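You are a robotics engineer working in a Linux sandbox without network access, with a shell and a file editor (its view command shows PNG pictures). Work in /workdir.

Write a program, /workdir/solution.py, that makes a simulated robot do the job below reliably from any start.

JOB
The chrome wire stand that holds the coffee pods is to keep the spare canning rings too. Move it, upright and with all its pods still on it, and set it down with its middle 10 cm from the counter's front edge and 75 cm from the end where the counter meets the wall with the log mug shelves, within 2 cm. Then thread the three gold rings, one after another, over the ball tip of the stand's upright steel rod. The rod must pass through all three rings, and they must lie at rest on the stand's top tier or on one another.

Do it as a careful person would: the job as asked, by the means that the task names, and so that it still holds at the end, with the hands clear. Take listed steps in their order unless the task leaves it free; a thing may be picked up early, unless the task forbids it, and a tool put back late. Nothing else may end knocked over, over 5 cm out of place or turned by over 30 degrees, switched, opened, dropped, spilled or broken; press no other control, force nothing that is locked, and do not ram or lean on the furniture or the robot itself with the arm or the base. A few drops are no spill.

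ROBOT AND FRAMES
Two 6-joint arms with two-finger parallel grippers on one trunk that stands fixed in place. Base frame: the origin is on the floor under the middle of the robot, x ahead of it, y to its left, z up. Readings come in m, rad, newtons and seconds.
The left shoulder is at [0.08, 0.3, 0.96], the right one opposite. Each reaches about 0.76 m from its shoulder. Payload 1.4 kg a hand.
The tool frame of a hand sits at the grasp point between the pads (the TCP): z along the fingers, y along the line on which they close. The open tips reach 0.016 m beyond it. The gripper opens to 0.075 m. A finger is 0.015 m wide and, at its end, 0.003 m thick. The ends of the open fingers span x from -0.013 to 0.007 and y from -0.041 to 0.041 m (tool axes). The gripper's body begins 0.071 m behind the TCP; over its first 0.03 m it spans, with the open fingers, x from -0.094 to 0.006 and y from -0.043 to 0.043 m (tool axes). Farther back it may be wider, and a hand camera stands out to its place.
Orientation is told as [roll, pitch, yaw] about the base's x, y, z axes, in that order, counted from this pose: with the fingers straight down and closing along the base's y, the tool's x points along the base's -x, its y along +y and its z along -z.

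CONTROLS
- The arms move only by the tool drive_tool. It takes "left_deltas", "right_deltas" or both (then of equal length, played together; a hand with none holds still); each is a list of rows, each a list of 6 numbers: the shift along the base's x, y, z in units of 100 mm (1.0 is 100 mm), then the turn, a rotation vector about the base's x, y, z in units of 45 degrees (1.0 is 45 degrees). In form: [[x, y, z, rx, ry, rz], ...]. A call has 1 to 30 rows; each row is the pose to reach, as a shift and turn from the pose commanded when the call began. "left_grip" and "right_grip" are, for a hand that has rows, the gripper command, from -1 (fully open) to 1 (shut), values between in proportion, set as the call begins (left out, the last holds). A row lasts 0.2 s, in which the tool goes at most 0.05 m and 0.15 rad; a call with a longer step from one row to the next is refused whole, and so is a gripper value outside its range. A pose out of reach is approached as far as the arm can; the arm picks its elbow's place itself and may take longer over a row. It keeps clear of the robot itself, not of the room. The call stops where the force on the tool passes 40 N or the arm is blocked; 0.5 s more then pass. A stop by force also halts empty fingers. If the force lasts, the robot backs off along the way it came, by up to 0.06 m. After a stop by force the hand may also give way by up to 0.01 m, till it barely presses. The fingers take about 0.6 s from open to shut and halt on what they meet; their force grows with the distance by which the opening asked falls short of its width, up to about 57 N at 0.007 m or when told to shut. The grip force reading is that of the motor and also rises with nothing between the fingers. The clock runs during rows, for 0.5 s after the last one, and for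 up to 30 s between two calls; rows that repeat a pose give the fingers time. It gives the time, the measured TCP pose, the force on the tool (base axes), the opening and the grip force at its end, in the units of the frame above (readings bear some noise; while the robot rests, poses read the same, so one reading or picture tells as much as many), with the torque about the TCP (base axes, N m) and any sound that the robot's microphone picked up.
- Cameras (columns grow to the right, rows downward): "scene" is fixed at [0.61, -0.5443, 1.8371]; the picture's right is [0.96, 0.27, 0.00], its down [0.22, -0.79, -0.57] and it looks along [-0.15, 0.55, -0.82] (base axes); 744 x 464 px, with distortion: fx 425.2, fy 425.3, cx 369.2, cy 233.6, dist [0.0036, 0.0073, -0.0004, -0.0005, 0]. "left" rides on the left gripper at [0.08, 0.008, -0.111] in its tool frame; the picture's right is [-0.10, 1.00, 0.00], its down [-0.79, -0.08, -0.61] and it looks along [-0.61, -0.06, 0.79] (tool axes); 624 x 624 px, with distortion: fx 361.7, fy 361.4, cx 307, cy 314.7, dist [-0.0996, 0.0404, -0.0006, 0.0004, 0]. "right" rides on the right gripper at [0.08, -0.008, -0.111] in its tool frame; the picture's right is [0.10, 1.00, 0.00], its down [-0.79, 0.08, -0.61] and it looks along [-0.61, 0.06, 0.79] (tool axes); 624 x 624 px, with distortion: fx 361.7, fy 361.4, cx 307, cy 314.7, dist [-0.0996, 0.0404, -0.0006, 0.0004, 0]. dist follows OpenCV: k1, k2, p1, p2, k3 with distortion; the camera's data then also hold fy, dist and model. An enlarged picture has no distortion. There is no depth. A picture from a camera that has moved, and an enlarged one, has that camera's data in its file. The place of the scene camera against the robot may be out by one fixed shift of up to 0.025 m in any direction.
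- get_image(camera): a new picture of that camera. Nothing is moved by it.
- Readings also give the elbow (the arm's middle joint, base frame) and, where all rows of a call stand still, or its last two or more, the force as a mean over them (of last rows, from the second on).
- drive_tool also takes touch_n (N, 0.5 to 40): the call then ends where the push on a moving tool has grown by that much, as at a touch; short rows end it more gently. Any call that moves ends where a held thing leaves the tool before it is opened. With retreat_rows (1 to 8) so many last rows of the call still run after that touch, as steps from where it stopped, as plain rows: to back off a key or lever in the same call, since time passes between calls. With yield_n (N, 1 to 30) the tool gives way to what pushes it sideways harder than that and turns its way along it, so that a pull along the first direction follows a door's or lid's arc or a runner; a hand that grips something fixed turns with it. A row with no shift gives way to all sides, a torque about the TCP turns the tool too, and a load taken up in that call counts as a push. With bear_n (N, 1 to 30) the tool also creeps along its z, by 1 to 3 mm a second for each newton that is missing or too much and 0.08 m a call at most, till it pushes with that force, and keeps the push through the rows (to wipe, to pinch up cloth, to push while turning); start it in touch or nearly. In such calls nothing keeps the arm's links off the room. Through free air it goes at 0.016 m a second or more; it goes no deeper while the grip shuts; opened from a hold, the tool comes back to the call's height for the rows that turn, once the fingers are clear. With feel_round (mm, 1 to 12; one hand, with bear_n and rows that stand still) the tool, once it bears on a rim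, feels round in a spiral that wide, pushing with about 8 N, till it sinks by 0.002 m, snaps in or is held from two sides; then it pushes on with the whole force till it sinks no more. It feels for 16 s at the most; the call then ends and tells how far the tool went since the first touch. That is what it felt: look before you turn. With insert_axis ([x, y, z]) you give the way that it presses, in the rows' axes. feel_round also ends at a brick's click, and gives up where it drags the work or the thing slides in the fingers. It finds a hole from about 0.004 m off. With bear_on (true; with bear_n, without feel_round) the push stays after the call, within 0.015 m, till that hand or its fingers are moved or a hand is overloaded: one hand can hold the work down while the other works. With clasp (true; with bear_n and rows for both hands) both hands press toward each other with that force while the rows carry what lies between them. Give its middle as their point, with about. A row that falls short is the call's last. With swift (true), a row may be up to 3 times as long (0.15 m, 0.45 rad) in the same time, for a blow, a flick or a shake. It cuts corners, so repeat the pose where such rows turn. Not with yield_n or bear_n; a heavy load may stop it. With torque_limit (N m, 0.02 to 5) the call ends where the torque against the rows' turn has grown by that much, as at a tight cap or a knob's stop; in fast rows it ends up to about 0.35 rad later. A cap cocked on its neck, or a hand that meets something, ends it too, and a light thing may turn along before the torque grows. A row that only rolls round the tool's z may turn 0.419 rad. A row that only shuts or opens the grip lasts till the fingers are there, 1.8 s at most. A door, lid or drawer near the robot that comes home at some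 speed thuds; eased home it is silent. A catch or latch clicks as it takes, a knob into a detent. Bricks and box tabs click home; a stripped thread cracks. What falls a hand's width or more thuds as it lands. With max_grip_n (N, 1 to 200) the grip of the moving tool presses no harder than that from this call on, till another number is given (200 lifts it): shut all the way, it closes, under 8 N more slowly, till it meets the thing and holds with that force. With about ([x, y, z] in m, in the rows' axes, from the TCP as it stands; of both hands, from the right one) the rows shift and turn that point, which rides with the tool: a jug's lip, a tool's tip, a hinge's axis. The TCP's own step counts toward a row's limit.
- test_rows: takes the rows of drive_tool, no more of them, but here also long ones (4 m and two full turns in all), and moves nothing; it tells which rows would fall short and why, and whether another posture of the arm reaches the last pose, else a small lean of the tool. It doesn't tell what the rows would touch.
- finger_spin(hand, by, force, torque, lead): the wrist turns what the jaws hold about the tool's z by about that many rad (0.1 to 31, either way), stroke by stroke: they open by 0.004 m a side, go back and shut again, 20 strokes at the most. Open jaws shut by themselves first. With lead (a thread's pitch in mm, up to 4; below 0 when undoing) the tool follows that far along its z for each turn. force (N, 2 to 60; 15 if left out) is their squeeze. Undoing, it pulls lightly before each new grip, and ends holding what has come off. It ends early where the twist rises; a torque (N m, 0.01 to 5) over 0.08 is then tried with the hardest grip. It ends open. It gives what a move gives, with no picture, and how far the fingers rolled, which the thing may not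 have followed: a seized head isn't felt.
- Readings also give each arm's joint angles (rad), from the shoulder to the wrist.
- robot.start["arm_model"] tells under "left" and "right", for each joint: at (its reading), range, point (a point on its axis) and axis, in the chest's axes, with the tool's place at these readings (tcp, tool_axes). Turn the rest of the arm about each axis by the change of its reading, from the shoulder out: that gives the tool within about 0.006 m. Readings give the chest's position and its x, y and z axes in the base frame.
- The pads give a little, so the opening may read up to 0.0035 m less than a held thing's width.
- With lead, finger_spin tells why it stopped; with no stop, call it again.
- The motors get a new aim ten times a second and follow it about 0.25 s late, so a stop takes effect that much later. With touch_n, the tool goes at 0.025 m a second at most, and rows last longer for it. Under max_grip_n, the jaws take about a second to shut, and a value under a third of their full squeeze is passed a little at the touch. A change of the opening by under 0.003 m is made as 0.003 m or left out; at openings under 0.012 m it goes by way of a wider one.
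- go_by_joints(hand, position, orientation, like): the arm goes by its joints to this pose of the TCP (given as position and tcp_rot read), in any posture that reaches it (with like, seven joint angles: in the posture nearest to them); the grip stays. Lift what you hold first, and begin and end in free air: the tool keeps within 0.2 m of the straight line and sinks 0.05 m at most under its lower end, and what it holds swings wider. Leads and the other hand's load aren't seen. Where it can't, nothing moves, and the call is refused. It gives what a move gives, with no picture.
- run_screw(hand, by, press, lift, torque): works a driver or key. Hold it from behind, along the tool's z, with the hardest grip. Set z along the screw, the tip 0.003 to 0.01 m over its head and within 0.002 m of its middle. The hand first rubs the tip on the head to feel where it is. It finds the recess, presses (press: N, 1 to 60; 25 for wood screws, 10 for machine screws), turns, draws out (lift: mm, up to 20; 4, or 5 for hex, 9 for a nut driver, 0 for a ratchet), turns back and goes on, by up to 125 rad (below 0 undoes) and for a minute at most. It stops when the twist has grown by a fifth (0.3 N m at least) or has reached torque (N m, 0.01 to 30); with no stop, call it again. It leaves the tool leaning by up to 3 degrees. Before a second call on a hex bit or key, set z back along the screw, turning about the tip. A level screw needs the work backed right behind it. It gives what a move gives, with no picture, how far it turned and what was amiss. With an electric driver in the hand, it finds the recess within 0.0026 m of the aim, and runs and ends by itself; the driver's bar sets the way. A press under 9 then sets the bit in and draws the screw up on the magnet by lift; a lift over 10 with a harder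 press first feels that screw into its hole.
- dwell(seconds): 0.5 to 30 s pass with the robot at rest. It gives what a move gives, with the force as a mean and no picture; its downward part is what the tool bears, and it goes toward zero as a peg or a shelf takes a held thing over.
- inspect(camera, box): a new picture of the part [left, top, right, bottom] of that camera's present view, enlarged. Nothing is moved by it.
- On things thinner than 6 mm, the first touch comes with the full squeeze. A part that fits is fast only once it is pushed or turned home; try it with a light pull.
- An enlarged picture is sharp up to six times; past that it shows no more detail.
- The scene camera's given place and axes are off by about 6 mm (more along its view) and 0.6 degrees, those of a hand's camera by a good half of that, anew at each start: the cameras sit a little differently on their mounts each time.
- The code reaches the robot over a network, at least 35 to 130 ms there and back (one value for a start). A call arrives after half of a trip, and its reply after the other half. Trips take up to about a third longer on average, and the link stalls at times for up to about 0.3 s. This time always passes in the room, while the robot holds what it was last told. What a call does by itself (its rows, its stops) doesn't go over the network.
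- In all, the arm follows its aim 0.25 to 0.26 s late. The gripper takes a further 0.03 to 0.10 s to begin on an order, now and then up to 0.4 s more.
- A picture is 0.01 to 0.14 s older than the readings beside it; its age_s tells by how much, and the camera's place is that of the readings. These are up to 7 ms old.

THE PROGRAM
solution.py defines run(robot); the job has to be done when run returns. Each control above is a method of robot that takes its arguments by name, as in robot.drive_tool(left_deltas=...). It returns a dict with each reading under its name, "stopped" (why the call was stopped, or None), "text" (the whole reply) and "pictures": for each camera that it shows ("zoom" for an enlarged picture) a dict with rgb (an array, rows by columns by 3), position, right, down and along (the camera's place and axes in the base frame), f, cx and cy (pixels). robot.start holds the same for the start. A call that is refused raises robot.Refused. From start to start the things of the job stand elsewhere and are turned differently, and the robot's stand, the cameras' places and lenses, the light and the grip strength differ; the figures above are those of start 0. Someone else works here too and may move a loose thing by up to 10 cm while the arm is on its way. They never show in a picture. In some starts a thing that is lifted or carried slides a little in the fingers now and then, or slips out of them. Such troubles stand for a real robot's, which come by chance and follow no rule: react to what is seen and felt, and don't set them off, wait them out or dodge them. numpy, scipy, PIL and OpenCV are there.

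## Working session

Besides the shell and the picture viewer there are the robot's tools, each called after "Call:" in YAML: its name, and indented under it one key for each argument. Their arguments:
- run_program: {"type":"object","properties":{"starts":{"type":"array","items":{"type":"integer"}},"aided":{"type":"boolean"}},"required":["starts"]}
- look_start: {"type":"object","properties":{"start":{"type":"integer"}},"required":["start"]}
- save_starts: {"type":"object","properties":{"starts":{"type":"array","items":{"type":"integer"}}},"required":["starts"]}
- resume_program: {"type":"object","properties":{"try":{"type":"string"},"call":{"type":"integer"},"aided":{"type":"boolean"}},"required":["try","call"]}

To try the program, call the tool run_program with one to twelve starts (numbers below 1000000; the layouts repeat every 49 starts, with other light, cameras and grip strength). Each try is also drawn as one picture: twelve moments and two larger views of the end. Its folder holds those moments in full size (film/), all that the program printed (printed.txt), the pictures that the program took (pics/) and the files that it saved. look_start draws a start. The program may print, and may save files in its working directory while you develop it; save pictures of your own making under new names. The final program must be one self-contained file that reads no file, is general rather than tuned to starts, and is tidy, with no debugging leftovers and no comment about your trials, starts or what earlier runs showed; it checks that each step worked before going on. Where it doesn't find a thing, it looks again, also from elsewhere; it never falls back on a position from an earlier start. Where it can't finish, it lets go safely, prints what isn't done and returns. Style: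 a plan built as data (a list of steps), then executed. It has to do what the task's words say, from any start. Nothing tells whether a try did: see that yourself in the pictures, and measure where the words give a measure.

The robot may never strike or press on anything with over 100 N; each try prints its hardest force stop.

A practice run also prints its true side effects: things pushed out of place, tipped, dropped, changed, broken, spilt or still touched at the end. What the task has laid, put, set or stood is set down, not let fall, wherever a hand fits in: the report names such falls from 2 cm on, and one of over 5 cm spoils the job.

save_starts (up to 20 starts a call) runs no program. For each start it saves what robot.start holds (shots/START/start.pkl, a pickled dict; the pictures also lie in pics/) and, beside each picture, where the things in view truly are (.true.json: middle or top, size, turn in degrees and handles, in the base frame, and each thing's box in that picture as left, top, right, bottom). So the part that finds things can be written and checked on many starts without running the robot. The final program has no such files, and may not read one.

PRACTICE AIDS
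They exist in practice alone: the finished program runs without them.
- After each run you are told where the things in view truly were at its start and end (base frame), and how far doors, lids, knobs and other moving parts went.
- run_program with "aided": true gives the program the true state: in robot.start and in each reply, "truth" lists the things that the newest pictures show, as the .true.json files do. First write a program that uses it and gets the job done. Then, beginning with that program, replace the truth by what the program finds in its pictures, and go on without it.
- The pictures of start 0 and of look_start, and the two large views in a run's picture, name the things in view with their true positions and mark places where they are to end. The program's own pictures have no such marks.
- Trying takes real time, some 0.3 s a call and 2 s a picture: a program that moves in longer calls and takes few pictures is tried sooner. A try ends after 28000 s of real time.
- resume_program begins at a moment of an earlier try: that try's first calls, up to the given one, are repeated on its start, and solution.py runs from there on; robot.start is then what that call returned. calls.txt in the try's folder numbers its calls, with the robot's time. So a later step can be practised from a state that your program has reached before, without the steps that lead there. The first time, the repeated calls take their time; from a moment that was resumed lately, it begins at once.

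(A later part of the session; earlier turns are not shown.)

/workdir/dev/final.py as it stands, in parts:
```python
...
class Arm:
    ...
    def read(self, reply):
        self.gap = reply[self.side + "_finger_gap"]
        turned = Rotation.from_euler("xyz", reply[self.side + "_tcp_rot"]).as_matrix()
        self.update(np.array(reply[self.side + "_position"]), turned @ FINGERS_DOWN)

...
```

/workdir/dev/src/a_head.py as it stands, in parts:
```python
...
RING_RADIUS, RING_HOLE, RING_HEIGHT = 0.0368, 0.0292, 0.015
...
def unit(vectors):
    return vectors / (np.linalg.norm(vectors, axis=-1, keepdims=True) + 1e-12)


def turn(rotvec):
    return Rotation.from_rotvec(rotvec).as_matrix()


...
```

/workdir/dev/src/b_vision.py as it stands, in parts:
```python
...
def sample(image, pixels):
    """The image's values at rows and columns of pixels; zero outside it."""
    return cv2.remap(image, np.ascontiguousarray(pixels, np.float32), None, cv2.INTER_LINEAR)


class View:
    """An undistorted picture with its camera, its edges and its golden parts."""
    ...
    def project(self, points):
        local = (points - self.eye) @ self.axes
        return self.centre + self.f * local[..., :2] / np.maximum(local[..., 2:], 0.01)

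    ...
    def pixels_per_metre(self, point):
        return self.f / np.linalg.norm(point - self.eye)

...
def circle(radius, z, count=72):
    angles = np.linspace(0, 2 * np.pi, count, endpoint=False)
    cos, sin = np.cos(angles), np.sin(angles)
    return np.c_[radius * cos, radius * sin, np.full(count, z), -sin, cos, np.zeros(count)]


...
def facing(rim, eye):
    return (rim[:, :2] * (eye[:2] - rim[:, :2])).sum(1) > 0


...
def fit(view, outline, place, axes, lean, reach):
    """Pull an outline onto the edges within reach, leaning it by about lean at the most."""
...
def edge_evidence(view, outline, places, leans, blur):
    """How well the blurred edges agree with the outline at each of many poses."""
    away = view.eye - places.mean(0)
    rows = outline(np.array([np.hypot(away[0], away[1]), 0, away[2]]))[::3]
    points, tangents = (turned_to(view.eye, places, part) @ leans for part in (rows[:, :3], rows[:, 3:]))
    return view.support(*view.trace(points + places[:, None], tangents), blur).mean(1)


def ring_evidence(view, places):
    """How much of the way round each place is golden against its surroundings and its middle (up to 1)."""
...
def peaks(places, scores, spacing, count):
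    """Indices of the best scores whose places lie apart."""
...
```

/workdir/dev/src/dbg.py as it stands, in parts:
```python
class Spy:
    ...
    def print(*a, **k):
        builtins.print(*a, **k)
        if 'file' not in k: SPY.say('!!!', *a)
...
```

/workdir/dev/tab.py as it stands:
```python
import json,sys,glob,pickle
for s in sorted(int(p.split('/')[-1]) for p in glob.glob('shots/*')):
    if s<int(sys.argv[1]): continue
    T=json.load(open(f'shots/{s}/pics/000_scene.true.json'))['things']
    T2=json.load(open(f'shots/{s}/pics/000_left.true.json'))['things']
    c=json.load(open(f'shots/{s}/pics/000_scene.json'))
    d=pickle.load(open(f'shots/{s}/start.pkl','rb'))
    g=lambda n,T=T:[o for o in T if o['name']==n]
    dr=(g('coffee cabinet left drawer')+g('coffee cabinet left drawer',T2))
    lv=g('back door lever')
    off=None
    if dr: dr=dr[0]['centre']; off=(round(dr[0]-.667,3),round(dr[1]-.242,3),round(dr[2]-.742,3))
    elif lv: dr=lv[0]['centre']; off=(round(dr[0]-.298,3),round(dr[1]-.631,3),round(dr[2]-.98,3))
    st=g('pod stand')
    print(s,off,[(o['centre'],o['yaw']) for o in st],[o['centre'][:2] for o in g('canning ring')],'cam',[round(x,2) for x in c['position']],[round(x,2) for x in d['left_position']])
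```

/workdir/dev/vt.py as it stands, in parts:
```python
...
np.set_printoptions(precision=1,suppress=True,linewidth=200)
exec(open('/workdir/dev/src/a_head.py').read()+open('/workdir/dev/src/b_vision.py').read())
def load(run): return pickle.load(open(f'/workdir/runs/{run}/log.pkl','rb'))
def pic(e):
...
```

View /workdir/dev/m.png

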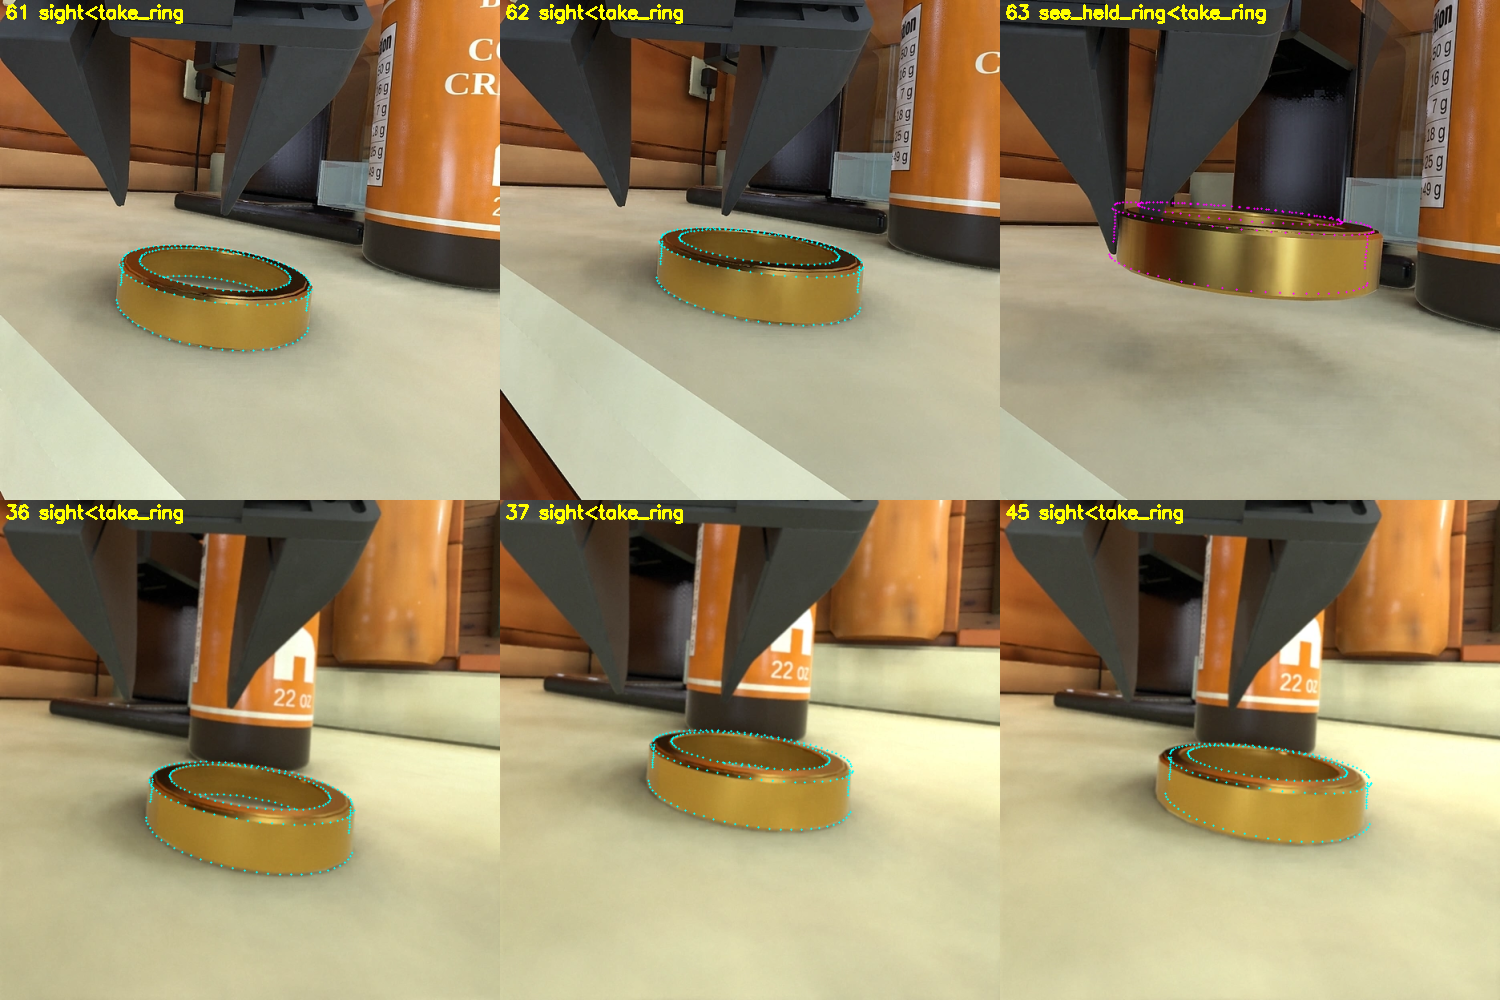

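```bash
cd /workdir/dev; cat vt.py | head -60; cat > t20.py <<'E'
import pickle,sys,cv2,numpy as np
exec(open('src/a_head.py').read()+open('src/b_vision.py').read())
def getview(run,i,cache={}):
    if run not in cache: cache[run]=pickle.load(open(f'/workdir/runs/{run}/log.pkl','rb'))
    e=cache[run][i]; p=dict(e['pic']); p['rgb']=cv2.imdecode(p['rgb'],1)[:,:,::-1]
    return View(p,*e['extra']['pose']),e
np.set_printoptions(precision=4,suppress=True,linewidth=200)
for run,i in (('016_start3',37),('016_start3',45),('016_start22',63)):
    view,e=getview(run,i)
    name,guess,spread,lean,axes,res=e['extra']['fits'][0]
    outline=ring_outline
    draws = np.random.default_rng(0).uniform(-1, 1, (6000, 5))
    places = guess + spread * draws[:, :3]
    leans = turn(np.c_[lean * draws[:, 3:], np.zeros(len(draws))]) @ axes
    reach = max(0.002, 0.04 * np.max(spread))
    scores = edge_evidence(view, outline, places, leans.transpose(0, 2, 1), reach * view.pixels_per_metre(guess))
    print(run,i,spread,lean,view.pixels_per_metre(guess))
    for k in peaks(places, scores, 3 * reach, 8):
        s=fit(view, outline, places[k], leans[k], lean, 1.3 * reach)
        eye=(view.eye - s.place) @ s.axes
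        wall=circle(RING_RADIUS, -0.002); points = wall[facing(wall, eye), :3] @ s.axes.T + s.place
        print(round(scores[k],2),(places[k]-guess),(s.place-guess),round(s.score,2),round(unit(eye)[2],3),np.round(np.percentile(sample(view.gold, view.project(points)[None]),[10,50,90]),2), ring_evidence(view,s.place[None]))
E
python3 t20.py
```

```text
import pickle,sys,time,glob,numpy as np,cv2
np.set_printoptions(precision=1,suppress=True,linewidth=200)
exec(open('/workdir/dev/src/a_head.py').read()+open('/workdir/dev/src/b_vision.py').read())
def load(run): return pickle.load(open(f'/workdir/runs/{run}/log.pkl','rb'))
def pic(e):
    p=dict(e['pic'])
    if p['rgb'].ndim<3: p['rgb']=cv2.imdecode(p['rgb'],1)[:,:,::-1]
    return p
def view(e):
    p=pic(e); return View(p,np.array(p['position']),camera_axes(p))
def truth(e,n): return [np.array(o['centre']) for o in e['truth'] or [] if o['name']==n]
def draw(v,items,S=500,flip=False,crop=True):
    im=np.ascontiguousarray(v.rgb.astype(np.uint8)[:,:,::-1]); U=[v.project(placed(o,v,s.place,s.axes)[0]) for o,s in items]; A=np.vstack(U); A=A[v.shows(A)] if v.shows(A).any() else np.array([[0,0],v.size])
    c=(A.min(0)+A.max(0))/2; h=(A.max(0)-A.min(0)).max()*.58+5
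    if not crop: c=v.size/2; h=v.size.max()/2
    k=S/2/h*(-1 if flip else 1); M=np.array([[k,0,S/2-k*c[0]],[0,k,S/2-k*c[1]]]); im=cv2.warpAffine(im,M,(S,S),flags=cv2.INTER_CUBIC)
    for u in U:
        for q in u@M[:,:2].T+M[:,2]:
            if abs(q).max()<5000: cv2.circle(im,tuple(np.round(q*16).astype(int)),14,(255,255,0),-1,cv2.LINE_AA,4)
    return im
def save(ims,n,name='m.png'):
    while len(ims)%n: ims.append(ims[0]*0)
    cv2.imwrite('/workdir/dev/'+name,np.vstack([np.hstack(ims[k:k+n]) for k in range(0,len(ims),n)]))
def lean(s): return np.degrees(s.axes[:2,2])
016_start3 37 [0.03 0.03 0.02] 0.06 3051.0382438984275
0.34 [ 0.0271 -0.0285  0.019 ] [ 0.0242 -0.0132  0.0183] 0.53 0.028 [0.06 0.07 0.08] [-0.3344]
0.32 [ 0.0274 -0.0211  0.0189] [ 0.0239 -0.0109  0.0184] 0.51 0.028 [0.06 0.07 0.08] [-0.3407]
0.32 [ 0.019  -0.0225  0.0198] [ 0.0232 -0.0118  0.0184] 0.5 0.028 [0.06 0.07 0.08] [-0.3559]
0.3 [ 0.03   -0.014   0.0187] [ 0.0127 -0.0059  0.0205] 0.47 0.027 [0.05 0.07 0.08] [0.0457]
0.29 [0.024  0.001  0.0195] [ 0.0125 -0.006   0.0204] 0.46 0.026 [0.05 0.07 0.08] [0.0387]
0.29 [0.0229 0.0286 0.0199] [0.0193 0.0207 0.0211] 0.49 0.061 [0.06 0.07 0.09] [-0.0272]
0.29 [0.0271 0.0226 0.0191] [0.0185 0.0204 0.0211] 0.49 0.061 [0.06 0.08 0.08] [-0.0229]
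0.27 [0.0096 0.0229 0.0197] [0.0111 0.0186 0.0215] 0.56 0.06 [0.06 0.08 0.09] [-0.1112]
016_start3 45 [0.03 0.03 0.02] 0.06 3012.8673152015085
0.36 [ 0.0294 -0.0289  0.0178] [ 0.0279 -0.0188  0.0174] 0.57 0.031 [0.03 0.06 0.07] [-0.3155]
0.36 [ 0.0274 -0.0211  0.0189] [ 0.0294 -0.003   0.0175] 0.48 0.037 [0.06 0.07 0.08] [-0.3051]
0.36 [ 0.0215 -0.027   0.0182] [ 0.032  -0.0114  0.0172] 0.57 0.034 [0.04 0.06 0.07] [-0.3485]
0.34 [ 0.011  -0.0297  0.0188] [ 0.0271 -0.0208  0.0174] 0.58 0.029 [0.04 0.06 0.07] [-0.2769]
0.33 [0.0096 0.0229 0.0197] [0.0192 0.0232 0.0208] 0.52 0.064 [0.06 0.08 0.09] [-0.0585]
0.32 [0.0157 0.0252 0.0197] [0.0259 0.0248 0.0206] 0.49 0.065 [0.05 0.07 0.09] [0.0237]
0.31 [0.0229 0.0286 0.0199] [0.027  0.0251 0.0205] 0.49 0.064 [0.05 0.07 0.09] [0.0406]
0.31 [ 0.03   -0.014   0.0187] [0.0178 0.0009 0.0194] 0.45 0.024 [0.06 0.07 0.07] [-0.1078]
016_start22 63 [0.004 0.004 0.004] 0.06 4063.729945531815
0.25 [ 0.0028 -0.0012 -0.003 ] [-0.0028 -0.0047 -0.0032] 0.48 0.05 [0.04 0.17 0.2 ] [0.5082]
0.23 [-0.0036 -0.0035 -0.0023] [-0.0028 -0.0047 -0.0032] 0.48 0.05 [0.04 0.17 0.2 ] [0.5081]
0.21 [-0.0011  0.004  -0.0029] [-0.0029 -0.0047 -0.0032] 0.48 0.05 [0.04 0.17 0.2 ] [0.5073]
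0.08 [-0.0015  0.0003  0.002 ] [-0.0029 -0.0047 -0.0032] 0.48 0.052 [0.04 0.17 0.2 ] [0.5069]
0.07 [0.0038 0.0033 0.0014] [-0.0029 -0.0047 -0.0033] 0.49 0.052 [0.04 0.17 0.2 ] [0.5051]
0.04 [ 0.0034 -0.003   0.0029] [-0.0029 -0.0047 -0.0033] 0.49 0.053 [0.04 0.17 0.2 ] [0.505]
```

```bash
cd /workdir; for r in runs/01[3-8]*; do echo == $r; grep -B2 -A1 'STOP' $r/trace.txt | grep -v PIC | grep -v '^     ' | cut -c1-260; done; grep -h -m3 -i 'blocked' runs/017_start33/calls.txt | cut -c1-600
```

```text
== runs/013_start14
[42] t=53.5 place_stand l n=2 [ 539 -201 1136] t83 y-43 g7.2 F[ 12 -14   2]  
[43] t=54.3 place_stand l n=1 [ 538 -200 1145] t84 y-42 g7.2 F[  9 -10   0]  
[44] t=55.5 place_stand l n=1 [ 535 -197 1131] t81 y-42 g7.2 F[ 0  0 -1] STOP stopped in row 1 (left hand): the arm was blocked; the commanded pose is now the measured one 
!!! set the stand down at its new place: the left arm was stopped on its way
== runs/013_start17
== runs/013_start22
[39] t=57.0 place_stand l n=2 [ 602 -148 1131] t86 y-34 g7.2 F[ 14 -11   0]  
[40] t=58.3 place_stand l n=1 [ 600 -146 1126] t84 y-34 g7.1 F[-3  2 -2] STOP stopped in row 1 (left hand): the arm was blocked; the commanded pose is now the measured one 
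!!! set the stand down at its new place: the left arm was stopped on its way
== runs/013_start27
== runs/013_start33
[47] t=61.9 lower_stand l n=4 [ 597 -190 1116] t90 y-38 g7.0 F[-1  1 -1] STOP stopped in row 4 (left hand): the arm was blocked; the commanded pose is now the measured one 
[48] t=63.7 lower_stand l n=6 [ 598 -188 1116] t91 y-38 g7.3 F[  9 -10   4]  
--
[133] t=198.5 take_ring r n=3 [ 700 -454  976] t53 y-12 g40.0 F[-7  3  2]  
[134] t=199.3 take_ring r n=1 [ 699 -452  959] t50 y-12 g40.0 F[-6  1 -1]  
[135] t=200.4 take_ring r n=1 [ 692 -452  933] t47 y-13 g40.0 F[ 0  0 -2] STOP stopped in row 1 (right hand): the force on the tool passed its limit at 40 N (the readings are from after the stop); the commanded pose is now the measured one 
!!! thread ring 2: the right arm was stopped on its way
--
!!! thread ring 2: the right arm was stopped on its way
[165] t=250.9 put_ring_aside r n=17 [ 662 -378 1044] t49 y-4 g4.2 F[-4  1 -1]  
[166] t=256.5 lay_ring r n=22 [ 662 -379 1044] t49 y-4 g4.2 F[-2 -1 -1] STOP stopped in row 22 (right hand): the arm was blocked; the commanded pose is now the measured one 
[167] t=257.9 lay_ring r n=3 [ 662 -379 1044] t49 y-4 g20.2 F[-1  0 -1]  ['heard: thud']
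== runs/013_start9
== runs/014_start33
== runs/015_start33
== runs/016_start10
== runs/016_start22
[33] t=41.2 take_stand l n=3 [ 683  412 1120] t90 y21 g6.7 F[-4 -1  0]  
[34] t=43.1 carry_stand l n=6 [ 684  411 1150] t90 y21 g6.7 F[ 0 -1 -8]  
[35] t=44.7 carry_stand l n=2 [ 682  411 1126] t86 y20 g6.7 F[-1  0  0] STOP stopped in row 2 (left hand): the arm was blocked; the commanded pose is now the measured one 
!!! set the stand down at its new place: the left arm was stopped on its way
[36] t=46.4 lower_stand l n=3 [ 683  415 1125] t86 y21 g6.6 F[ 0  0 -1] STOP stopped in row 3 (left hand): the arm was blocked; the commanded pose is now the measured one 
[37] t=49.1 lower_stand l n=10 [ 684  415 1123] t88 y20 g6.6 F[6 0 1]  
== runs/016_start27
== runs/016_start3
== runs/016_start33
[68] t=95.8 take_stand r n=3 [ 581 -152 1126] t88 y27 g7.0 F[-4 -1  0]  
[69] t=98.2 carry_stand r n=6 [ 580 -154 1131] t82 y26 g7.0 F[ 0  0 -1] STOP stopped in row 6 (right hand): the arm was blocked; the commanded pose is now the measured one 
!!! set the stand down at its new place: the right arm was stopped on its way
[70] t=99.9 lower_stand r n=3 [ 581 -150 1128] t83 y26 g6.7 F[-1  0 -1] STOP stopped in row 3 (right hand): the arm was blocked; the commanded pose is now the measured one 
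[71] t=101.9 lower_stand r n=7 [ 580 -150 1127] t84 y26 g6.7 F[4 0 1]  
--
[91] t=129.7 take_stand r n=3 [ 575 -156 1129] t89 y28 g7.3 F[-3  0 -1]  
[92] t=131.5 carry_stand r n=6 [ 575 -156 1157] t88 y28 g7.3 F[-2 -1 -9]  
[93] t=133.1 carry_stand r n=2 [ 572 -156 1135] t84 y28 g7.0 F[ 0 -1 -2] STOP stopped in row 2 (right hand): the arm was blocked; the commanded pose is now the measured one 
!!! set the stand down at its new place: the right arm was stopped on its way
[94] t=134.8 lower_stand r n=3 [ 573 -152 1133] t84 y28 g6.7 F[ 0  0 -2] STOP stopped in row 3 (right hand): the arm was blocked; the commanded pose is now the measured one 
[95] t=137.4 lower_stand r n=10 [ 573 -152 1131] t86 y28 g6.7 F[4 0 0]  
--
[113] t=163.1 take_stand r n=3 [ 566 -155 1127] t88 y28 g7.3 F[-3 -1  0]  
[114] t=165.4 carry_stand r n=6 [ 564 -157 1133] t84 y28 g7.3 F[ 0  0 -2] STOP stopped in row 6 (right hand): the arm was blocked; the commanded pose is now the measured one 
!!! set the stand down at its new place: the right arm was stopped on its way
[115] t=167.2 lower_stand r n=3 [ 565 -154 1131] t84 y28 g7.0 F[-2  1 -1] STOP stopped in row 3 (right hand): the arm was blocked; the commanded pose is now the measured one 
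[116] t=169.8 lower_stand r n=10 [ 565 -152 1130] t85 y28 g6.7 F[ 6 -1  2]  
--
[134] t=195.7 take_stand r n=3 [ 558 -157 1127] t88 y28 g7.0 F[-4 -1  0]  
[135] t=198.1 carry_stand r n=6 [ 556 -158 1133] t83 y28 g7.0 F[-1  0 -1] STOP stopped in row 6 (right hand): the arm was blocked; the commanded pose is now the measured one 
!!! set the stand down at its new place: the right arm was stopped on its way
[136] t=199.8 lower_stand r n=3 [ 557 -151 1131] t83 y28 g6.7 F[ 0 -1  0] STOP stopped in row 3 (right hand): the arm was blocked; the commanded pose is now the measured one 
[137] t=202.4 lower_stand r n=10 [ 557 -153 1130] t85 y28 g6.7 F[4 1 1]  
--
[164] t=240.8 lower_stand r n=6 [ 593 -206 1130] t88 y17 g6.7 F[-1  1  0] STOP stopped in row 6 (right hand): the arm was blocked; the commanded pose is now the measured one 
[165] t=242.7 lower_stand r n=6 [ 594 -205 1129] t89 y18 g6.7 F[1 2 3]  
== runs/016_start9
== runs/017_start33
[81] t=114.0 take_stand r n=3 [ 583 -156 1127] t88 y27 g7.3 F[-4 -2  1] m3/1  
-- lift
[82] t=116.7 carry r n=7 [ 582 -158 1136] t81 y26 g7.3 F[ 0  0 -2] m104/18 STOP row 7 (right hand): the arm was blocked; the commanded pose 
-- hold1
== runs/018_start33grep: runs/014_start33/trace.txt: No such file or directory
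grep: runs/015_start33/trace.txt: No such file or directory
grep: runs/018_start33/trace.txt: No such file or directory
```

```bash
cd /workdir; python3 dev/tab.py 0; ls runs/017_start33; sed -n 78,90p runs/017_start33/calls.txt | cut -c1-400
```

```text
0 (0.0, 0.0, 0.0) [([0.65, 0.38, 1.035], 0.0)] [[0.494, 0.154], [0.575, -0.071], [0.563, -0.345]] cam [0.61, -0.54, 1.84] [0.4, 0.3, 0.89]
1 (0.0, 0.05, 0.0) [([0.653, 0.334, 1.035], 94.0)] [[0.502, 0.201], [0.562, 0.034], [0.61, -0.302]] cam [1.04, -0.5, 1.57] [0.4, 0.3, 0.89]
2 (0.0, 0.0, 0.0) [([0.638, 0.305, 1.035], 94.0)] [[0.531, 0.133], [0.601, 0.017], [0.587, -0.454]] cam [0.47, -0.8, 1.7] [0.4, 0.3, 0.89]
3 (0.05, 0.05, 0.0) [([0.69, 0.477, 1.035], 83.0)] [[0.614, 0.258], [0.646, 0.029], [0.693, -0.302]] cam [0.41, -0.56, 1.8] [0.4, 0.3, 0.89]
4 (0.0, 0.0, 0.0) [([0.657, 0.41, 1.035], 92.0)] [[0.555, 0.123], [0.547, -0.049], [0.628, -0.381]] cam [0.49, -0.58, 1.87] [0.4, 0.3, 0.89]
5 (0.0, 0.0, 0.0) [([0.598, 0.379, 1.035], -84.0)] [[0.57, 0.077], [0.523, -0.052], [0.643, -0.426]] cam [0.91, -0.67, 2.19] [0.4, 0.3, 0.89]
6 (0.05, 0.05, 0.0) [([0.646, 0.345, 1.035], -2.0)] [[0.591, 0.205], [0.57, 0.078], [0.686, -0.349]] cam [0.97, -0.61, 1.63] [0.4, 0.3, 0.89]
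7 (0.0, 0.05, 0.0) [([0.65, 0.43, 1.035], 0.0)] [[0.578, 0.125], [0.512, -0.014], [0.666, -0.306]] cam [0.34, -0.51, 1.83] [0.4, 0.3, 0.89]
8 (0.0, 0.0, 0.0) [([0.653, 0.326, 1.035], 8.0)] [[0.488, 0.113], [0.566, -0.05], [0.568, -0.355]] cam [1.01, -0.32, 1.81] [0.4, 0.3, 0.89]
9 (0.05, 0.0, 0.0) [([0.651, 0.379, 1.035], -96.0)] [[0.544, 0.115], [0.623, -0.021], [0.551, -0.362]] cam [0.13, -0.65, 1.64] [0.4, 0.3, 0.89]
10 (0.0, 0.0, 0.0) [([0.547, 0.443, 1.035], -93.0)] [[0.493, 0.16], [0.482, -0.051], [0.664, -0.344]] cam [0.17, -0.57, 1.79] [0.4, 0.3, 0.89]
11 (0.0, 0.0, 0.0) [([0.64, 0.357, 1.035], -4.0)] [[0.49, 0.115], [0.524, -0.026], [0.528, -0.416]] cam [0.56, -0.79, 2.15] [0.4, 0.3, 0.89]
12 (0.0, 0.0, 0.0) [([0.615, 0.417, 1.035], 176.0)] [[0.525, 0.128], [0.493, 0.01], [0.531, -0.438]] cam [0.86, -0.72, 1.66] [0.4, 0.3, 0.88]
13 (0.0, 0.0, 0.0) [([0.65, 0.38, 1.035], 0.0)] [[0.5, 0.111], [0.528, -0.069], [0.628, -0.342]] cam [0.34, -0.48, 1.89] [0.4, 0.3, 0.89]
14 (0.0, 0.0, 0.0) [([0.656, 0.294, 1.035], -95.0)] [[0.501, 0.196], [0.57, 0.07], [0.578, -0.361]] cam [0.04, -0.54, 1.71] [0.4, 0.3, 0.89]
15 (0.0, 0.0, 0.0) [([0.711, 0.415, 1.035], 92.0)] [[0.508, 0.084], [0.53, -0.035], [0.532, -0.438]] cam [0.14, -0.7, 1.72] [0.39, 0.3, 0.89]
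16 (0.05, 0.05, 0.0) [([0.645, 0.46, 1.035], -8.0)] [[0.613, 0.258], [0.59, 0.056], [0.6, -0.329]] cam [0.22, -0.36, 1.91] [0.4, 0.3, 0.89]
17 (0.0, 0.05, 0.0) [([0.631, 0.417, 1.035], 91.0)] [[0.589, 0.165], [0.518, -0.001], [0.537, -0.401]] cam [0.28, -0.7, 1.73] [0.4, 0.3, 0.89]
18 (0.0, 0.05, 0.0) [([0.581, 0.379, 1.035], -91.0)] [[0.511, 0.118], [0.534, -0.004], [0.544, -0.327]] cam [0.53, -0.8, 2.07] [0.31, 0.3, 0.89]
19 (0.0, 0.1, 0.0) [([0.631, 0.427, 1.035], -92.0)] [[0.511, 0.227], [0.573, 0.11], [0.538, -0.275]] cam [0.91, -0.34, 1.86] [0.25, 0.49, 0.89]
20 (0.0, 0.05, 0.0) [([0.606, 0.442, 1.035], -177.0)] [[0.589, 0.251], [0.554, 0.034], [0.536, -0.313]] cam [0.69, -0.65, 1.66] [0.4, 0.3, 0.89]
21 (0.0, 0.05, 0.0) [([0.568, 0.415, 1.035], 174.0)] [[0.543, 0.163], [0.535, 0.034], [0.562, -0.373]] cam [0.14, -0.58, 1.76] [0.4, 0.3, 0.89]
22 (0.05, 0.05, 0.0) [([0.682, 0.411, 1.035], -2.0)] [[0.582, 0.122], [0.613, 0.011], [0.536, -0.417]] cam [-0.01, -0.53, 1.72] [0.4, 0.3, 0.89]
23 (0.0, 0.0, 0.0) [([0.657, 0.326, 1.035], 2.0)] [[0.53, 0.089], [0.512, -0.074], [0.567, -0.48]] cam [0.06, -0.59, 1.78] [0.4, 0.3, 0.89]
24 (0.0, 0.0, 0.0) [([0.557, 0.285, 1.035], 87.0)] [[0.513, 0.074], [0.503, -0.034], [0.633, -0.352]] cam [0.08, -0.7, 2.1] [0.3, 0.3, 0.89]
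25 (0.0, 0.0, 0.0) [([0.584, 0.267, 1.035], -172.0)] [[0.495, 0.077], [0.546, -0.028], [0.548, -0.429]] cam [0.76, -0.67, 1.73] [0.31, 0.3, 0.88]
26 (0.0, 0.1, 0.0) [([0.605, 0.45, 1.035], -4.0)] [[0.587, 0.209], [0.493, 0.094], [0.563, -0.289]] cam [0.39, -0.57, 1.8] [0.25, 0.49, 0.88]
27 (0.05, 0.0, 0.0) [([0.641, 0.4, 1.035], -1.0)] [[0.578, 0.189], [0.598, -0.008], [0.629, -0.334]] cam [0.16, -0.54, 1.74] [0.4, 0.3, 0.89]
28 (0.0, 0.0, 0.0) [([0.582, 0.379, 1.035], 88.0)] [[0.507, 0.132], [0.564, -0.023], [0.602, -0.352]] cam [-0.05, -0.75, 2.0] [0.31, 0.3, 0.88]
29 (0.0, 0.0, 0.0) [([0.626, 0.36, 1.035], 83.0)] [[0.539, 0.109], [0.578, -0.029], [0.612, -0.408]] cam [0.98, -0.63, 1.65] [0.4, 0.3, 0.89]
30 (0.0, 0.0, 0.0) [([0.659, 0.398, 1.035], -178.0)] [[0.582, 0.186], [0.607, 0.006], [0.652, -0.376]] cam [0.12, -0.56, 1.76] [0.39, 0.3, 0.89]
31 (0.0, 0.0, 0.0) [([0.65, 0.38, 1.035], 0.0)] [[0.545, 0.076], [0.581, -0.048], [0.496, -0.334]] cam [0.07, -1.2, 2.16] [0.4, 0.3, 0.89]
32 (0.0, 0.0, 0.0) [([0.604, 0.342, 1.035], -85.0)] [[0.542, 0.117], [0.501, -0.064], [0.661, -0.358]] cam [0.19, -0.63, 1.71] [0.31, 0.3, 0.89]
33 (0.05, 0.0, 0.0) [([0.656, 0.319, 1.035], -180.0)] [[0.594, 0.1], [0.601, -0.018], [0.699, -0.402]] cam [0.07, -0.62, 1.65] [0.4, 0.3, 0.89]
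34 (0.0, 0.0, 0.0) [([0.635, 0.339, 1.035], 89.0)] [[0.585, 0.113], [0.492, -0.024], [0.6, -0.482]] cam [0.52, -0.65, 1.89] [0.4, 0.3, 0.89]
35 (0.05, 0.0, 0.0) [([0.663, 0.378, 1.035], 96.0)] [[0.62, 0.092], [0.595, -0.021], [0.567, -0.453]] cam [0.23, -0.63, 1.82] [0.4, 0.3, 0.88]
calls.txt
film
film.png
log.pkl
pics
printed.txt
solution.py
trace.txt
78 108.0 s inspect
79 111.0 s drive_tool
80 111.1 s inspect
81 114.0 s drive_tool
82 116.7 s drive_tool
83 117.5 s drive_tool
84 118.7 s drive_tool
85 119.6 s drive_tool
86 120.4 s drive_tool
87 121.2 s drive_tool
88 122.5 s drive_tool
89 123.7 s drive_tool
90 124.8 s drive_tool
```

```bash
cd /workdir; grep -E 'carry|place_stand|lower_stand|^--' runs/017_start33/trace.txt | grep -v PIC | cut -c1-150; cat runs/018_start33/printed.txt | cut -c1-200; cat solution.py | tail -40
```

```text
-- lift
[37] t=47.5 carry l n=7 [ 661  319 1151] t87 y11 g7.0 F[ -7   0 -11] m78/12  
-- hold1
[38] t=48.4 carry l n=1 [ 661  320 1151] t87 y11 g7.0 F[ 0  0 -8] m77/12  
-- hold3
[39] t=49.6 carry l n=3 [ 661  320 1151] t87 y12 g7.0 F[-1  0 -9] m77/12  
-- up2
[40] t=50.4 carry l n=1 [ 661  320 1152] t87 y11 g7.0 F[-1  0 -9] m78/12  
-- down2
[41] t=51.3 carry l n=1 [ 661  319 1152] t87 y11 g7.0 F[-1 -1 -7] m76/12  
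-- side2
[42] t=52.1 carry l n=1 [ 661  321 1153] t87 y11 g7.0 F[ 0  0 -6] m76/12  
-- side 2,4,6
[43] t=53.4 carry l n=3 [ 661  317 1153] t88 y11 g7.0 F[ 1  0 -7] m76/12  
-- side10 hold
[44] t=54.6 carry l n=3 [ 660  323 1154] t88 y11 g7.0 F[ 4 -1 -4] m75/12  
-- up 5,10
[45] t=55.6 carry l n=2 [ 660  323 1164] t88 y11 g7.0 F[-2  0 -8] m75/11  
-- down 5,10
[46] t=56.6 carry l n=2 [ 660  323 1158] t88 y11 g7.0 F[ 8  0 -1] m71/12  
-- up 10 hold
[47] t=57.9 carry l n=3 [ 660  324 1161] t87 y12 g7.0 F[-3 -1 -9] m77/12  
-- down 10 hold
[48] t=59.1 carry l n=3 [ 660  324 1158] t88 y12 g7.0 F[ 6  0 -2] m71/12  
-- back 10 hold
[49] t=60.3 carry l n=3 [ 651  324 1155] t87 y11 g7.0 F[ 7 -2 -2] m73/12  
-- fwd 10 hold
[50] t=61.6 carry l n=3 [ 654  324 1164] t88 y11 g7.0 F[-6  0 -7] m64/11  
[51] t=63.0 carry_stand l n=4 [ 653  323 1142] t88 y11 g7.0 F[ 1  0 -3] m58/10  
[53] t=66.7 carry_stand l n=11 [ 590  213 1137] t86 y-4 g7.0 F[ 5 -1 -3] m65/11  
[55] t=72.2 carry_stand l n=20 [ 587  -52 1141] t86 y-29 g7.0 F[-4  4 -8] m61/10  
[57] t=75.9 carry_stand l n=11 [ 593 -147 1142] t86 y-36 g7.0 F[-6  7 -8] m66/10  
[59] t=78.4 lower_stand l n=5 [ 596 -147 1118] t86 y-35 g7.0 F[ 9 -8 -1] m76/11  
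[60] t=80.3 lower_stand l n=6 [ 596 -147 1114] t87 y-35 g7.0 F[ 5 -6  3] m3/1  
-- lift
[82] t=116.7 carry r n=7 [ 582 -158 1136] t81 y26 g7.3 F[ 0  0 -2] m104/18 STOP row 7 (right hand): the arm was blocked; the commanded pose 
-- hold1
[83] t=117.5 carry r n=1 [ 582 -158 1136] t81 y26 g7.3 F[ 0  0 -2] m0/0  
-- hold3
[84] t=118.7 carry r n=3 [ 582 -158 1136] t81 y26 g7.3 F[ 0  0 -2] m0/0  
-- up2
[85] t=119.6 carry r n=1 [ 582 -159 1136] t81 y26 g7.3 F[ 0 -1 -4] m2/0  
-- down2
[86] t=120.4 carry r n=1 [ 582 -159 1136] t81 y26 g7.3 F[ 0  0 -2] m1/0  
-- side2
[87] t=121.2 carry r n=1 [ 582 -158 1136] t81 y26 g7.3 F[-1 -1 -1] m1/0  
-- side 2,4,6
[88] t=122.5 carry r n=3 [ 583 -161 1136] t81 y27 g7.0 F[ 1  1 -2] m1/0  
-- side10 hold
[89] t=123.7 carry r n=3 [ 582 -156 1136] t81 y26 g7.3 F[-4 -2 -4] m4/0  
-- up 5,10
[90] t=124.8 carry r n=2 [ 583 -155 1137] t80 y26 g7.3 F[-11  -3 -10] m10/1  
-- down 5,10
[91] t=125.8 carry r n=2 [ 584 -155 1136] t81 y26 g7.3 F[ 2 -1  0] m4/0  
-- up 10 hold
[92] t=127.0 carry r n=3 [ 584 -155 1137] t81 y26 g7.3 F[-4 -1 -7] m10/0  
-- down 10 hold
[93] t=128.3 carry r n=3 [ 584 -155 1136] t81 y26 g7.3 F[ 3  0 -1] m3/0  
-- back 10 hold
[94] t=129.5 carry r n=3 [ 579 -155 1136] t82 y26 g7.3 F[ 7 -1 -1] m7/1  
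-- fwd 10 hold
[95] t=130.7 carry r n=3 [ 581 -155 1136] t82 y26 g7.3 F[-5 -2 -6] m3/1  
pre t 115.4 rise 4.0 pitch 0.6 miss 0.0505 8.5 F [-7.3, -0.6, -6.3] None
step0 t 116.3 rise 6.0 pitch 0.3 miss 0.0543 9.5 F [-5.4, -1.0, -8.5] None
step1 t 117.1 rise 7.0 pitch 0.2 miss 0.0584 10.1 F [-6.1, -1.0, -8.4] None
step2 t 117.9 rise 9.0 pitch 0.4 miss 0.0609 10.4 F [-3.4, -1.1, -7.0] None
step3 t 118.8 rise 13.0 pitch 0.9 miss 0.062 10.6 F [-4.8, -0.1, -8.2] None
step4 t 119.6 rise 19.0 pitch 1.4 miss 0.0611 10.6 F [-2.1, -1.0, -7.9] None
step5 t 120.4 rise 22.0 pitch 1.8 miss 0.0626 10.8 F [-8.9, -2.7, -10.0] None
step6 t 121.3 rise 25.0 pitch 2.0 miss 0.0648 11.1 F [-5.5, -2.1, -8.1] None
step7 t 122.1 rise 34.0 pitch 2.7 miss 0.0615 10.4 F [-3.0, -1.0, -7.3] None
step8 t 122.9 rise 37.0 pitch 2.5 miss 0.0628 10.6 F [-4.2, -2.1, -7.8] None
step9 t 123.8 rise 42.0 pitch 2.5 miss 0.0631 10.6 F [-5.8, -1.4, -8.7] None
step10 t 124.6 rise 48.0 pitch 2.6 miss 0.0626 10.6 F [-6.0, -1.3, -9.6] None
step11 t 125.4 rise 51.0 pitch 2.5 miss 0.0641 10.6 F [-5.1, -1.8, -8.4] None
step12 t 126.3 rise 57.0 pitch 2.6 miss 0.0628 10.6 F [-4.1, -0.5, -10.3] None
step13 t 127.1 rise 65.0 pitch 2.8 miss 0.0603 10.3 F [-4.4, -0.7, -7.4] None
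import numpy as np
from scipy.spatial.transform import Rotation as Ro
def run(robot):
    np.set_printoptions(precision=3, suppress=True, linewidth=200)
    s = robot.start; p0 = np.array(s['right_position']); R0 = Ro.from_euler('xyz', s['right_tcp_rot']); q0 = np.array(s['right_joint angles'])
    ax = np.array([np.sin(.45), -np.cos(.45), 0]); cp, cr = p0.copy(), R0
    def go(rows, tag, **k):
        nonlocal cp, cr
        r = robot.drive_tool(right_deltas=[list(np.r_[0, 0, dz / 100, ax * da / 45]) for dz, da in rows], **k)
        cp = cp + [0, 0, rows[-1][0] / 1000]; cr = Ro.from_rotvec(ax * np.radians(rows[-1][1])) * cr
        p = np.array(r['right_position']); R = Ro.from_euler('xyz', r['right_tcp_rot'])
        print(tag, 't', r['time_s'], 'rise', ((p - p0) * 1000).round()[2], 'pitch', np.degrees((R * R0.inv()).as_rotvec() @ ax).round(1), 'miss', np.linalg.norm(cp - p).round(4), np.degrees((cr * R.inv()).magnitude()).round(1), 'F', r['right_contact_force'], r['stopped'] and r['stopped'][:60])
        if r['stopped']: cp, cr = p, R
        return not r['stopped']
    go([(15, 2.5), (30, 5), (45, 7.5), (55, 9)], 'pre')
    for i in range(14):
        if not go([(5, 0.55 if i < 7 else 0)], f'step{i}'): break
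```

```bash
cd /workdir; cat > solution.py <<'E'
import numpy as np
from scipy.spatial.transform import Rotation as Ro
def run(robot):
    np.set_printoptions(precision=3, suppress=True, linewidth=200)
    s = robot.start; p0 = np.array(s['right_position']); e0 = s['right_tcp_rot']; R0 = Ro.from_euler('xyz', e0)
    ax = np.array([np.sin(.45), -np.cos(.45), 0]); at = np.zeros(2); last = [s['time_s']]
    def go(dz, da, n, tag, hold=0, **k):
        nonlocal at
        rows = [list(np.r_[0, 0, dz * f / 100, ax * da * f / 45]) for f in list(np.arange(1, n + 1) / n) + [1] * hold]
        r = robot.drive_tool(right_deltas=rows, **k); at = at + [dz, da]
        p = np.array(r['right_position']); R = Ro.from_euler('xyz', r['right_tcp_rot'])
        print(tag, dz, da, n, hold, 'dt', round(r['time_s'] - last[0] - .2 * len(rows), 1), 'cmd', at, 'rise', ((p - p0) * 1000).round()[2], 'pitch', np.degrees((R * R0.inv()).as_rotvec() @ ax).round(1), 'F', r['right_contact_force'], r['stopped'] and r['stopped'][:60]); last[0] = r['time_s']
        return not r['stopped']
    def reset(ok):
        nonlocal at
        if ok: go(-at[0], -at[1], 25, '   down')
        r = robot.go_by_joints(hand='right', position=p0.tolist(), orientation=e0); last[0] = r['time_s']; at = np.zeros(2)
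    for n, hold in ((28, 0), (14, 0), (6, 0), (6, 1), (6, 4)):
        reset(go(100, 11, n, 'A', hold))
    reset(go(50, 9, 2, 'B') and go(50, 2, 2, 'B'))
    reset(go(65, 11, 6, 'C') and go(35, 0, 4, 'C'))
    ok = go(50, 9, 6, 'D') and go(25, 2, 5, 'D') and go(25, 0, 5, 'D')
    for dz, da, n, hold in ((10, 0, 1, 0), (-10, 0, 1, 0), (10, 0, 1, 1), (-10, 0, 1, 1), (10, 2, 1, 1), (-10, -2, 1, 1), (20, 0, 1, 0), (-20, 0, 1, 0), (20, 3, 1, 1), (-20, -3, 1, 1), (0, 3, 1, 0), (0, -3, 1, 0)):
        ok = ok and go(dz, da, n, 'D', hold)
    reset(ok)
E
```

```text
(no output)
```

Call:
resume_program:
  try: "017_start33"
  call: 81
  aided: true

```text
start 33: the program ran to its end; ended at 169 s after 25 calls; force stops 0; side effects: pod stand is still touched; picture: runs/019_start33/film.png
truly, at the start (base frame, m): pod stand middle [0.656, 0.319, 1.035], turned -180.0 degrees; canning ring middle [0.594, 0.1, 0.917], turned -151.0 degrees; canning ring middle [0.601, -0.018, 0.917], turned -48.0 degrees; canning ring middle [0.699, -0.402, 0.917], turned 166.0 degrees; coffee pod middle [0.625, 0.287, 0.94], turned -180.0 degrees; coffee pod middle [0.624, 0.35, 0.94], turned -180.0 degrees; coffee pod middle [0.688, 0.288, 0.94], turned -180.0 degrees; coffee pod middle [0.687, 0.351, 0.94], turned -180.0 degrees; coffee cabinet right drawer middle [0.717, -0.274, 0.742], slid to 0.0 (shut 0.0, open 0.384); coffee cabinet left drawer middle [0.717, 0.242, 0.742], slid to 0.0 (shut 0.0, open 0.384)
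truly, at the end (base frame, m): pod stand middle [0.594, -0.153, 1.036], turned 134.0 degrees; canning ring middle [0.594, 0.1, 0.917], turned -151.0 degrees; canning ring middle [0.601, -0.018, 0.917], turned -48.0 degrees; canning ring middle [0.699, -0.402, 0.917], turned 166.0 degrees; coffee pod middle [0.635, -0.156, 0.94], turned 132.0 degrees; coffee pod middle [0.591, -0.111, 0.94], turned 133.0 degrees; coffee pod middle [0.588, -0.201, 0.94], turned 133.0 degrees; coffee pod middle [0.545, -0.156, 0.94], turned 133.0 degrees; creamer canister middle [0.765, 0.03, 1.035], turned -25.0 degrees; red door curtain middle [0.055, 0.472, 1.195], turned to 0.0 degrees (shut 0.0, open 80.0); coffee cabinet right drawer middle [0.717, -0.274, 0.742], slid to 0.0 (shut 0.0, open 0.384); back door middle [0.035, 0.631, 0.861], turned to 0.0 degrees (shut 0.0, open 100.0)
truly, parts that move: coffee cabinet right drawer slides from 0 (shut) to 384 (open) mm: 0 at the start, 0 to 0 on the way, 0 at the end; coffee cabinet left drawer slides from 0 (shut) to 384 (open) mm: 0 at the start, 0 to 0 on the way, 0 at the end; red door curtain turns from 0 (shut) to 80 (open) degrees: 0 at the start, 0 to 0 on the way, 0 at the end; back door turns from 0 (shut) to 100 (open) degrees: 0 at the start, 0 to 0 on the way, 0 at the end
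A 100 11 28 0 dt 1.2 cmd [100.  11.] rise 8.0 pitch -5.3 F [-0.3, 0.5, -0.7] stopped in row 28 (right hand): the arm was blocked; the com
A 100 11 14 0 dt 1.1 cmd [100.  11.] rise 7.0 pitch -4.3 F [-1.3, -0.6, -1.0] stopped in row 14 (right hand): the arm was blocked; the com
A 100 11 6 0 dt 1.1 cmd [100.  11.] rise 6.0 pitch -4.4 F [-0.8, 0.2, -0.9] stopped in row 6 (right hand): the arm was blocked; the comm
A 100 11 6 1 dt 1.1 cmd [100.  11.] rise 6.0 pitch -4.7 F [-1.1, -0.3, -1.2] stopped in row 7 (right hand): the arm was blocked; the comm
A 100 11 6 4 dt 0.6 cmd [100.  11.] rise 35.0 pitch 1.0 F [-2.3, 0.2, -7.3] None
   down -100.0 -11.0 25 0 dt 0.7 cmd [0. 0.] rise -1.0 pitch -0.4 F [5.1, 0.8, 4.1] None
B 50 9 2 0 dt 0.6 cmd [50.  9.] rise 3.0 pitch 0.8 F [1.5, 1.3, -0.1] None
B 50 2 2 0 dt 0.7 cmd [100.  11.] rise 37.0 pitch 1.0 F [-0.8, -0.1, -7.4] None
   down -100.0 -11.0 25 0 dt 0.6 cmd [0. 0.] rise -0.0 pitch -0.3 F [4.5, 1.3, 1.9] None
C 65 11 6 0 dt 0.6 cmd [65. 11.] rise 6.0 pitch 1.0 F [-3.2, -0.1, -5.7] None
C 35 0 4 0 dt 0.6 cmd [100.  11.] rise 34.0 pitch 0.8 F [-4.1, -0.1, -9.9] None
   down -100.0 -11.0 25 0 dt 0.7 cmd [0. 0.] rise -0.0 pitch -0.3 F [3.2, 0.0, 2.5] None
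D 50 9 6 0 dt 0.6 cmd [50.  9.] rise 2.0 pitch 0.8 F [-0.1, -0.3, -3.3] None
D 25 2 5 0 dt 0.7 cmd [75. 11.] rise 12.0 pitch 0.9 F [-5.9, -1.1, -10.5] None
D 25 0 5 0 dt 0.6 cmd [100.  11.] rise 36.0 pitch 1.0 F [-1.6, -0.5, -9.7] None
D 10 0 1 0 dt 0.6 cmd [110.  11.] rise 48.0 pitch 1.2 F [-4.2, -0.3, -9.3] None
D -10 0 1 0 dt 1.1 cmd [100.  11.] rise 7.0 pitch -5.4 F [-0.1, 0.0, -2.7] stopped in row 1 (right hand): the arm was blocked; the comm
```

```bash
cd /workdir; python3 - <<'E'
s=open('solution.py').read()
s=s[:s.index('    for n, hold in ((28')]
s+='''    for n, hold in ((6, 2), (6, 3), (6, 4), (14, 2), (14, 3), (14, 4), (14, 6)):
        reset(go(100, 11, n, 'A', hold))
    for hold in (4, 3, 2, 1, 0):
        ok = go(50, 9, 4, 'D') and go(50, 2, 4, 'D')
        for dz, da, n in ((10, 0, 1), (-10, 0, 1), (-10, 0, 1), (10, 2, 1), (-10, -2, 1), (20, 0, 2), (-20, 0, 2), (10, 3, 1), (0, -3, 1)):
            ok = ok and go(dz, da, n, 'D', hold)
        reset(ok)
'''
s=s.replace("print(tag, dz","tag.strip() == 'down' or print(tag, dz")
open('solution.py','w').write(s)
E
```

```text
(no output)
```

Call:
resume_program:
  try: "017_start33"
  call: 81

```text
start 33: the program ran to its end; ended at 209 s after 42 calls; force stops 0; side effects: pod stand is still touched; picture: runs/020_start33/film.png
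truly, at the start (base frame, m): pod stand middle [0.656, 0.319, 1.035], turned -180.0 degrees; canning ring middle [0.594, 0.1, 0.917], turned -151.0 degrees; canning ring middle [0.601, -0.018, 0.917], turned -48.0 degrees; canning ring middle [0.699, -0.402, 0.917], turned 166.0 degrees; coffee pod middle [0.625, 0.287, 0.94], turned -180.0 degrees; coffee pod middle [0.624, 0.35, 0.94], turned -180.0 degrees; coffee pod middle [0.688, 0.288, 0.94], turned -180.0 degrees; coffee pod middle [0.687, 0.351, 0.94], turned -180.0 degrees; coffee cabinet right drawer middle [0.717, -0.274, 0.742], slid to 0.0 (shut 0.0, open 0.384); coffee cabinet left drawer middle [0.717, 0.242, 0.742], slid to 0.0 (shut 0.0, open 0.384)
truly, at the end (base frame, m): pod stand middle [0.592, -0.153, 1.036], turned 134.0 degrees; canning ring middle [0.594, 0.1, 0.917], turned -151.0 degrees; canning ring middle [0.601, -0.018, 0.917], turned -48.0 degrees; canning ring middle [0.699, -0.402, 0.917], turned 166.0 degrees; coffee pod middle [0.635, -0.155, 0.94], turned 133.0 degrees; coffee pod middle [0.589, -0.11, 0.94], turned 134.0 degrees; coffee pod middle [0.589, -0.201, 0.941], turned 134.0 degrees; coffee pod middle [0.544, -0.156, 0.941], turned 134.0 degrees; creamer canister middle [0.765, 0.03, 1.035], turned -25.0 degrees; red door curtain middle [0.055, 0.472, 1.195], turned to 0.0 degrees (shut 0.0, open 80.0); back door middle [0.035, 0.631, 0.861], turned to 0.0 degrees (shut 0.0, open 100.0); coffee cabinet right drawer middle [0.717, -0.274, 0.742], slid to 0.0 (shut 0.0, open 0.384)
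truly, parts that move: coffee cabinet right drawer slides from 0 (shut) to 384 (open) mm: 0 at the start, 0 to 0 on the way, 0 at the end; coffee cabinet left drawer slides from 0 (shut) to 384 (open) mm: 0 at the start, 0 to 0 on the way, 0 at the end; red door curtain turns from 0 (shut) to 80 (open) degrees: 0 at the start, 0 to 0 on the way, 0 at the end; back door turns from 0 (shut) to 100 (open) degrees: 0 at the start, 0 to 0 on the way, 0 at the end
A 100 11 6 2 dt 0.6 cmd [100.  11.] rise 41.0 pitch 0.9 F [-2.5, -0.1, -7.3] None
A 100 11 6 3 dt 0.6 cmd [100.  11.] rise 38.0 pitch 1.2 F [-3.0, -0.6, -7.8] None
A 100 11 6 4 dt 0.6 cmd [100.  11.] rise 37.0 pitch 0.9 F [-3.3, -0.7, -9.2] None
A 100 11 14 2 dt 0.6 cmd [100.  11.] rise 36.0 pitch 0.7 F [-2.3, 0.0, -6.2] None
A 100 11 14 3 dt 1.1 cmd [100.  11.] rise 8.0 pitch -4.8 F [-0.3, -0.1, -1.7] stopped in row 17 (right hand): the arm was blocked; the com
A 100 11 14 4 dt 0.7 cmd [100.  11.] rise 35.0 pitch 0.7 F [-2.6, -0.5, -7.4] None
A 100 11 14 6 dt 0.6 cmd [100.  11.] rise 34.0 pitch 0.5 F [-2.4, 0.5, -7.2] None
D 50 9 4 0 dt 0.7 cmd [50.  9.] rise 4.0 pitch 0.9 F [2.0, 0.3, -2.1] None
D 50 2 4 0 dt 0.6 cmd [100.  11.] rise 34.0 pitch 1.0 F [-2.5, 0.3, -8.9] None
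D 10 0 1 4 dt 0.6 cmd [110.  11.] rise 46.0 pitch 1.3 F [-1.4, -0.8, -7.7] None
D -10 0 1 4 dt 1.1 cmd [100.  11.] rise 8.0 pitch -5.0 F [-0.3, -0.4, -1.9] stopped in row 5 (right hand): the arm was blocked; the comm
D 50 9 4 0 dt 0.6 cmd [50.  9.] rise 4.0 pitch 0.9 F [6.4, 1.6, -4.4] None
D 50 2 4 0 dt 0.6 cmd [100.  11.] rise 34.0 pitch 0.7 F [-0.9, 0.3, -9.0] None
D 10 0 1 3 dt 1.2 cmd [110.  11.] rise 8.0 pitch -5.6 F [0.1, 0.3, -2.7] stopped in row 4 (right hand): the arm was blocked; the comm
D 50 9 4 0 dt 0.6 cmd [50.  9.] rise 4.0 pitch 0.9 F [0.6, 0.6, -2.4] None
D 50 2 4 0 dt 0.7 cmd [100.  11.] rise 36.0 pitch 1.2 F [-3.3, -1.2, -8.0] None
D 10 0 1 2 dt 0.6 cmd [110.  11.] rise 47.0 pitch 1.0 F [-2.4, -0.9, -8.1] None
D -10 0 1 2 dt 1.1 cmd [100.  11.] rise 8.0 pitch -5.6 F [-0.3, 0.4, 0.0] stopped in row 3 (right hand): the arm was blocked; the comm
D 50 9 4 0 dt 0.6 cmd [50.  9.] rise 4.0 pitch 0.9 F [6.3, 1.2, -1.1] None
D 50 2 4 0 dt 1.3 cmd [100.  11.] rise 6.0 pitch -4.6 F [0.1, 0.7, -1.7] stopped in row 4 (right hand): the arm was blocked; the comm
D 50 9 4 0 dt 0.6 cmd [50.  9.] rise 3.0 pitch 0.7 F [3.5, 1.3, -2.8] None
D 50 2 4 0 dt 0.6 cmd [100.  11.] rise 36.0 pitch 0.9 F [-1.7, 0.3, -9.4] None
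D 10 0 1 0 dt 0.6 cmd [110.  11.] rise 46.0 pitch 0.7 F [-7.7, -0.8, -10.2] None
D -10 0 1 0 dt 1.2 cmd [100.  11.] rise 7.0 pitch -5.7 F [-0.1, 0.4, -1.1] stopped in row 1 (right hand): the arm was blocked; the comm
```

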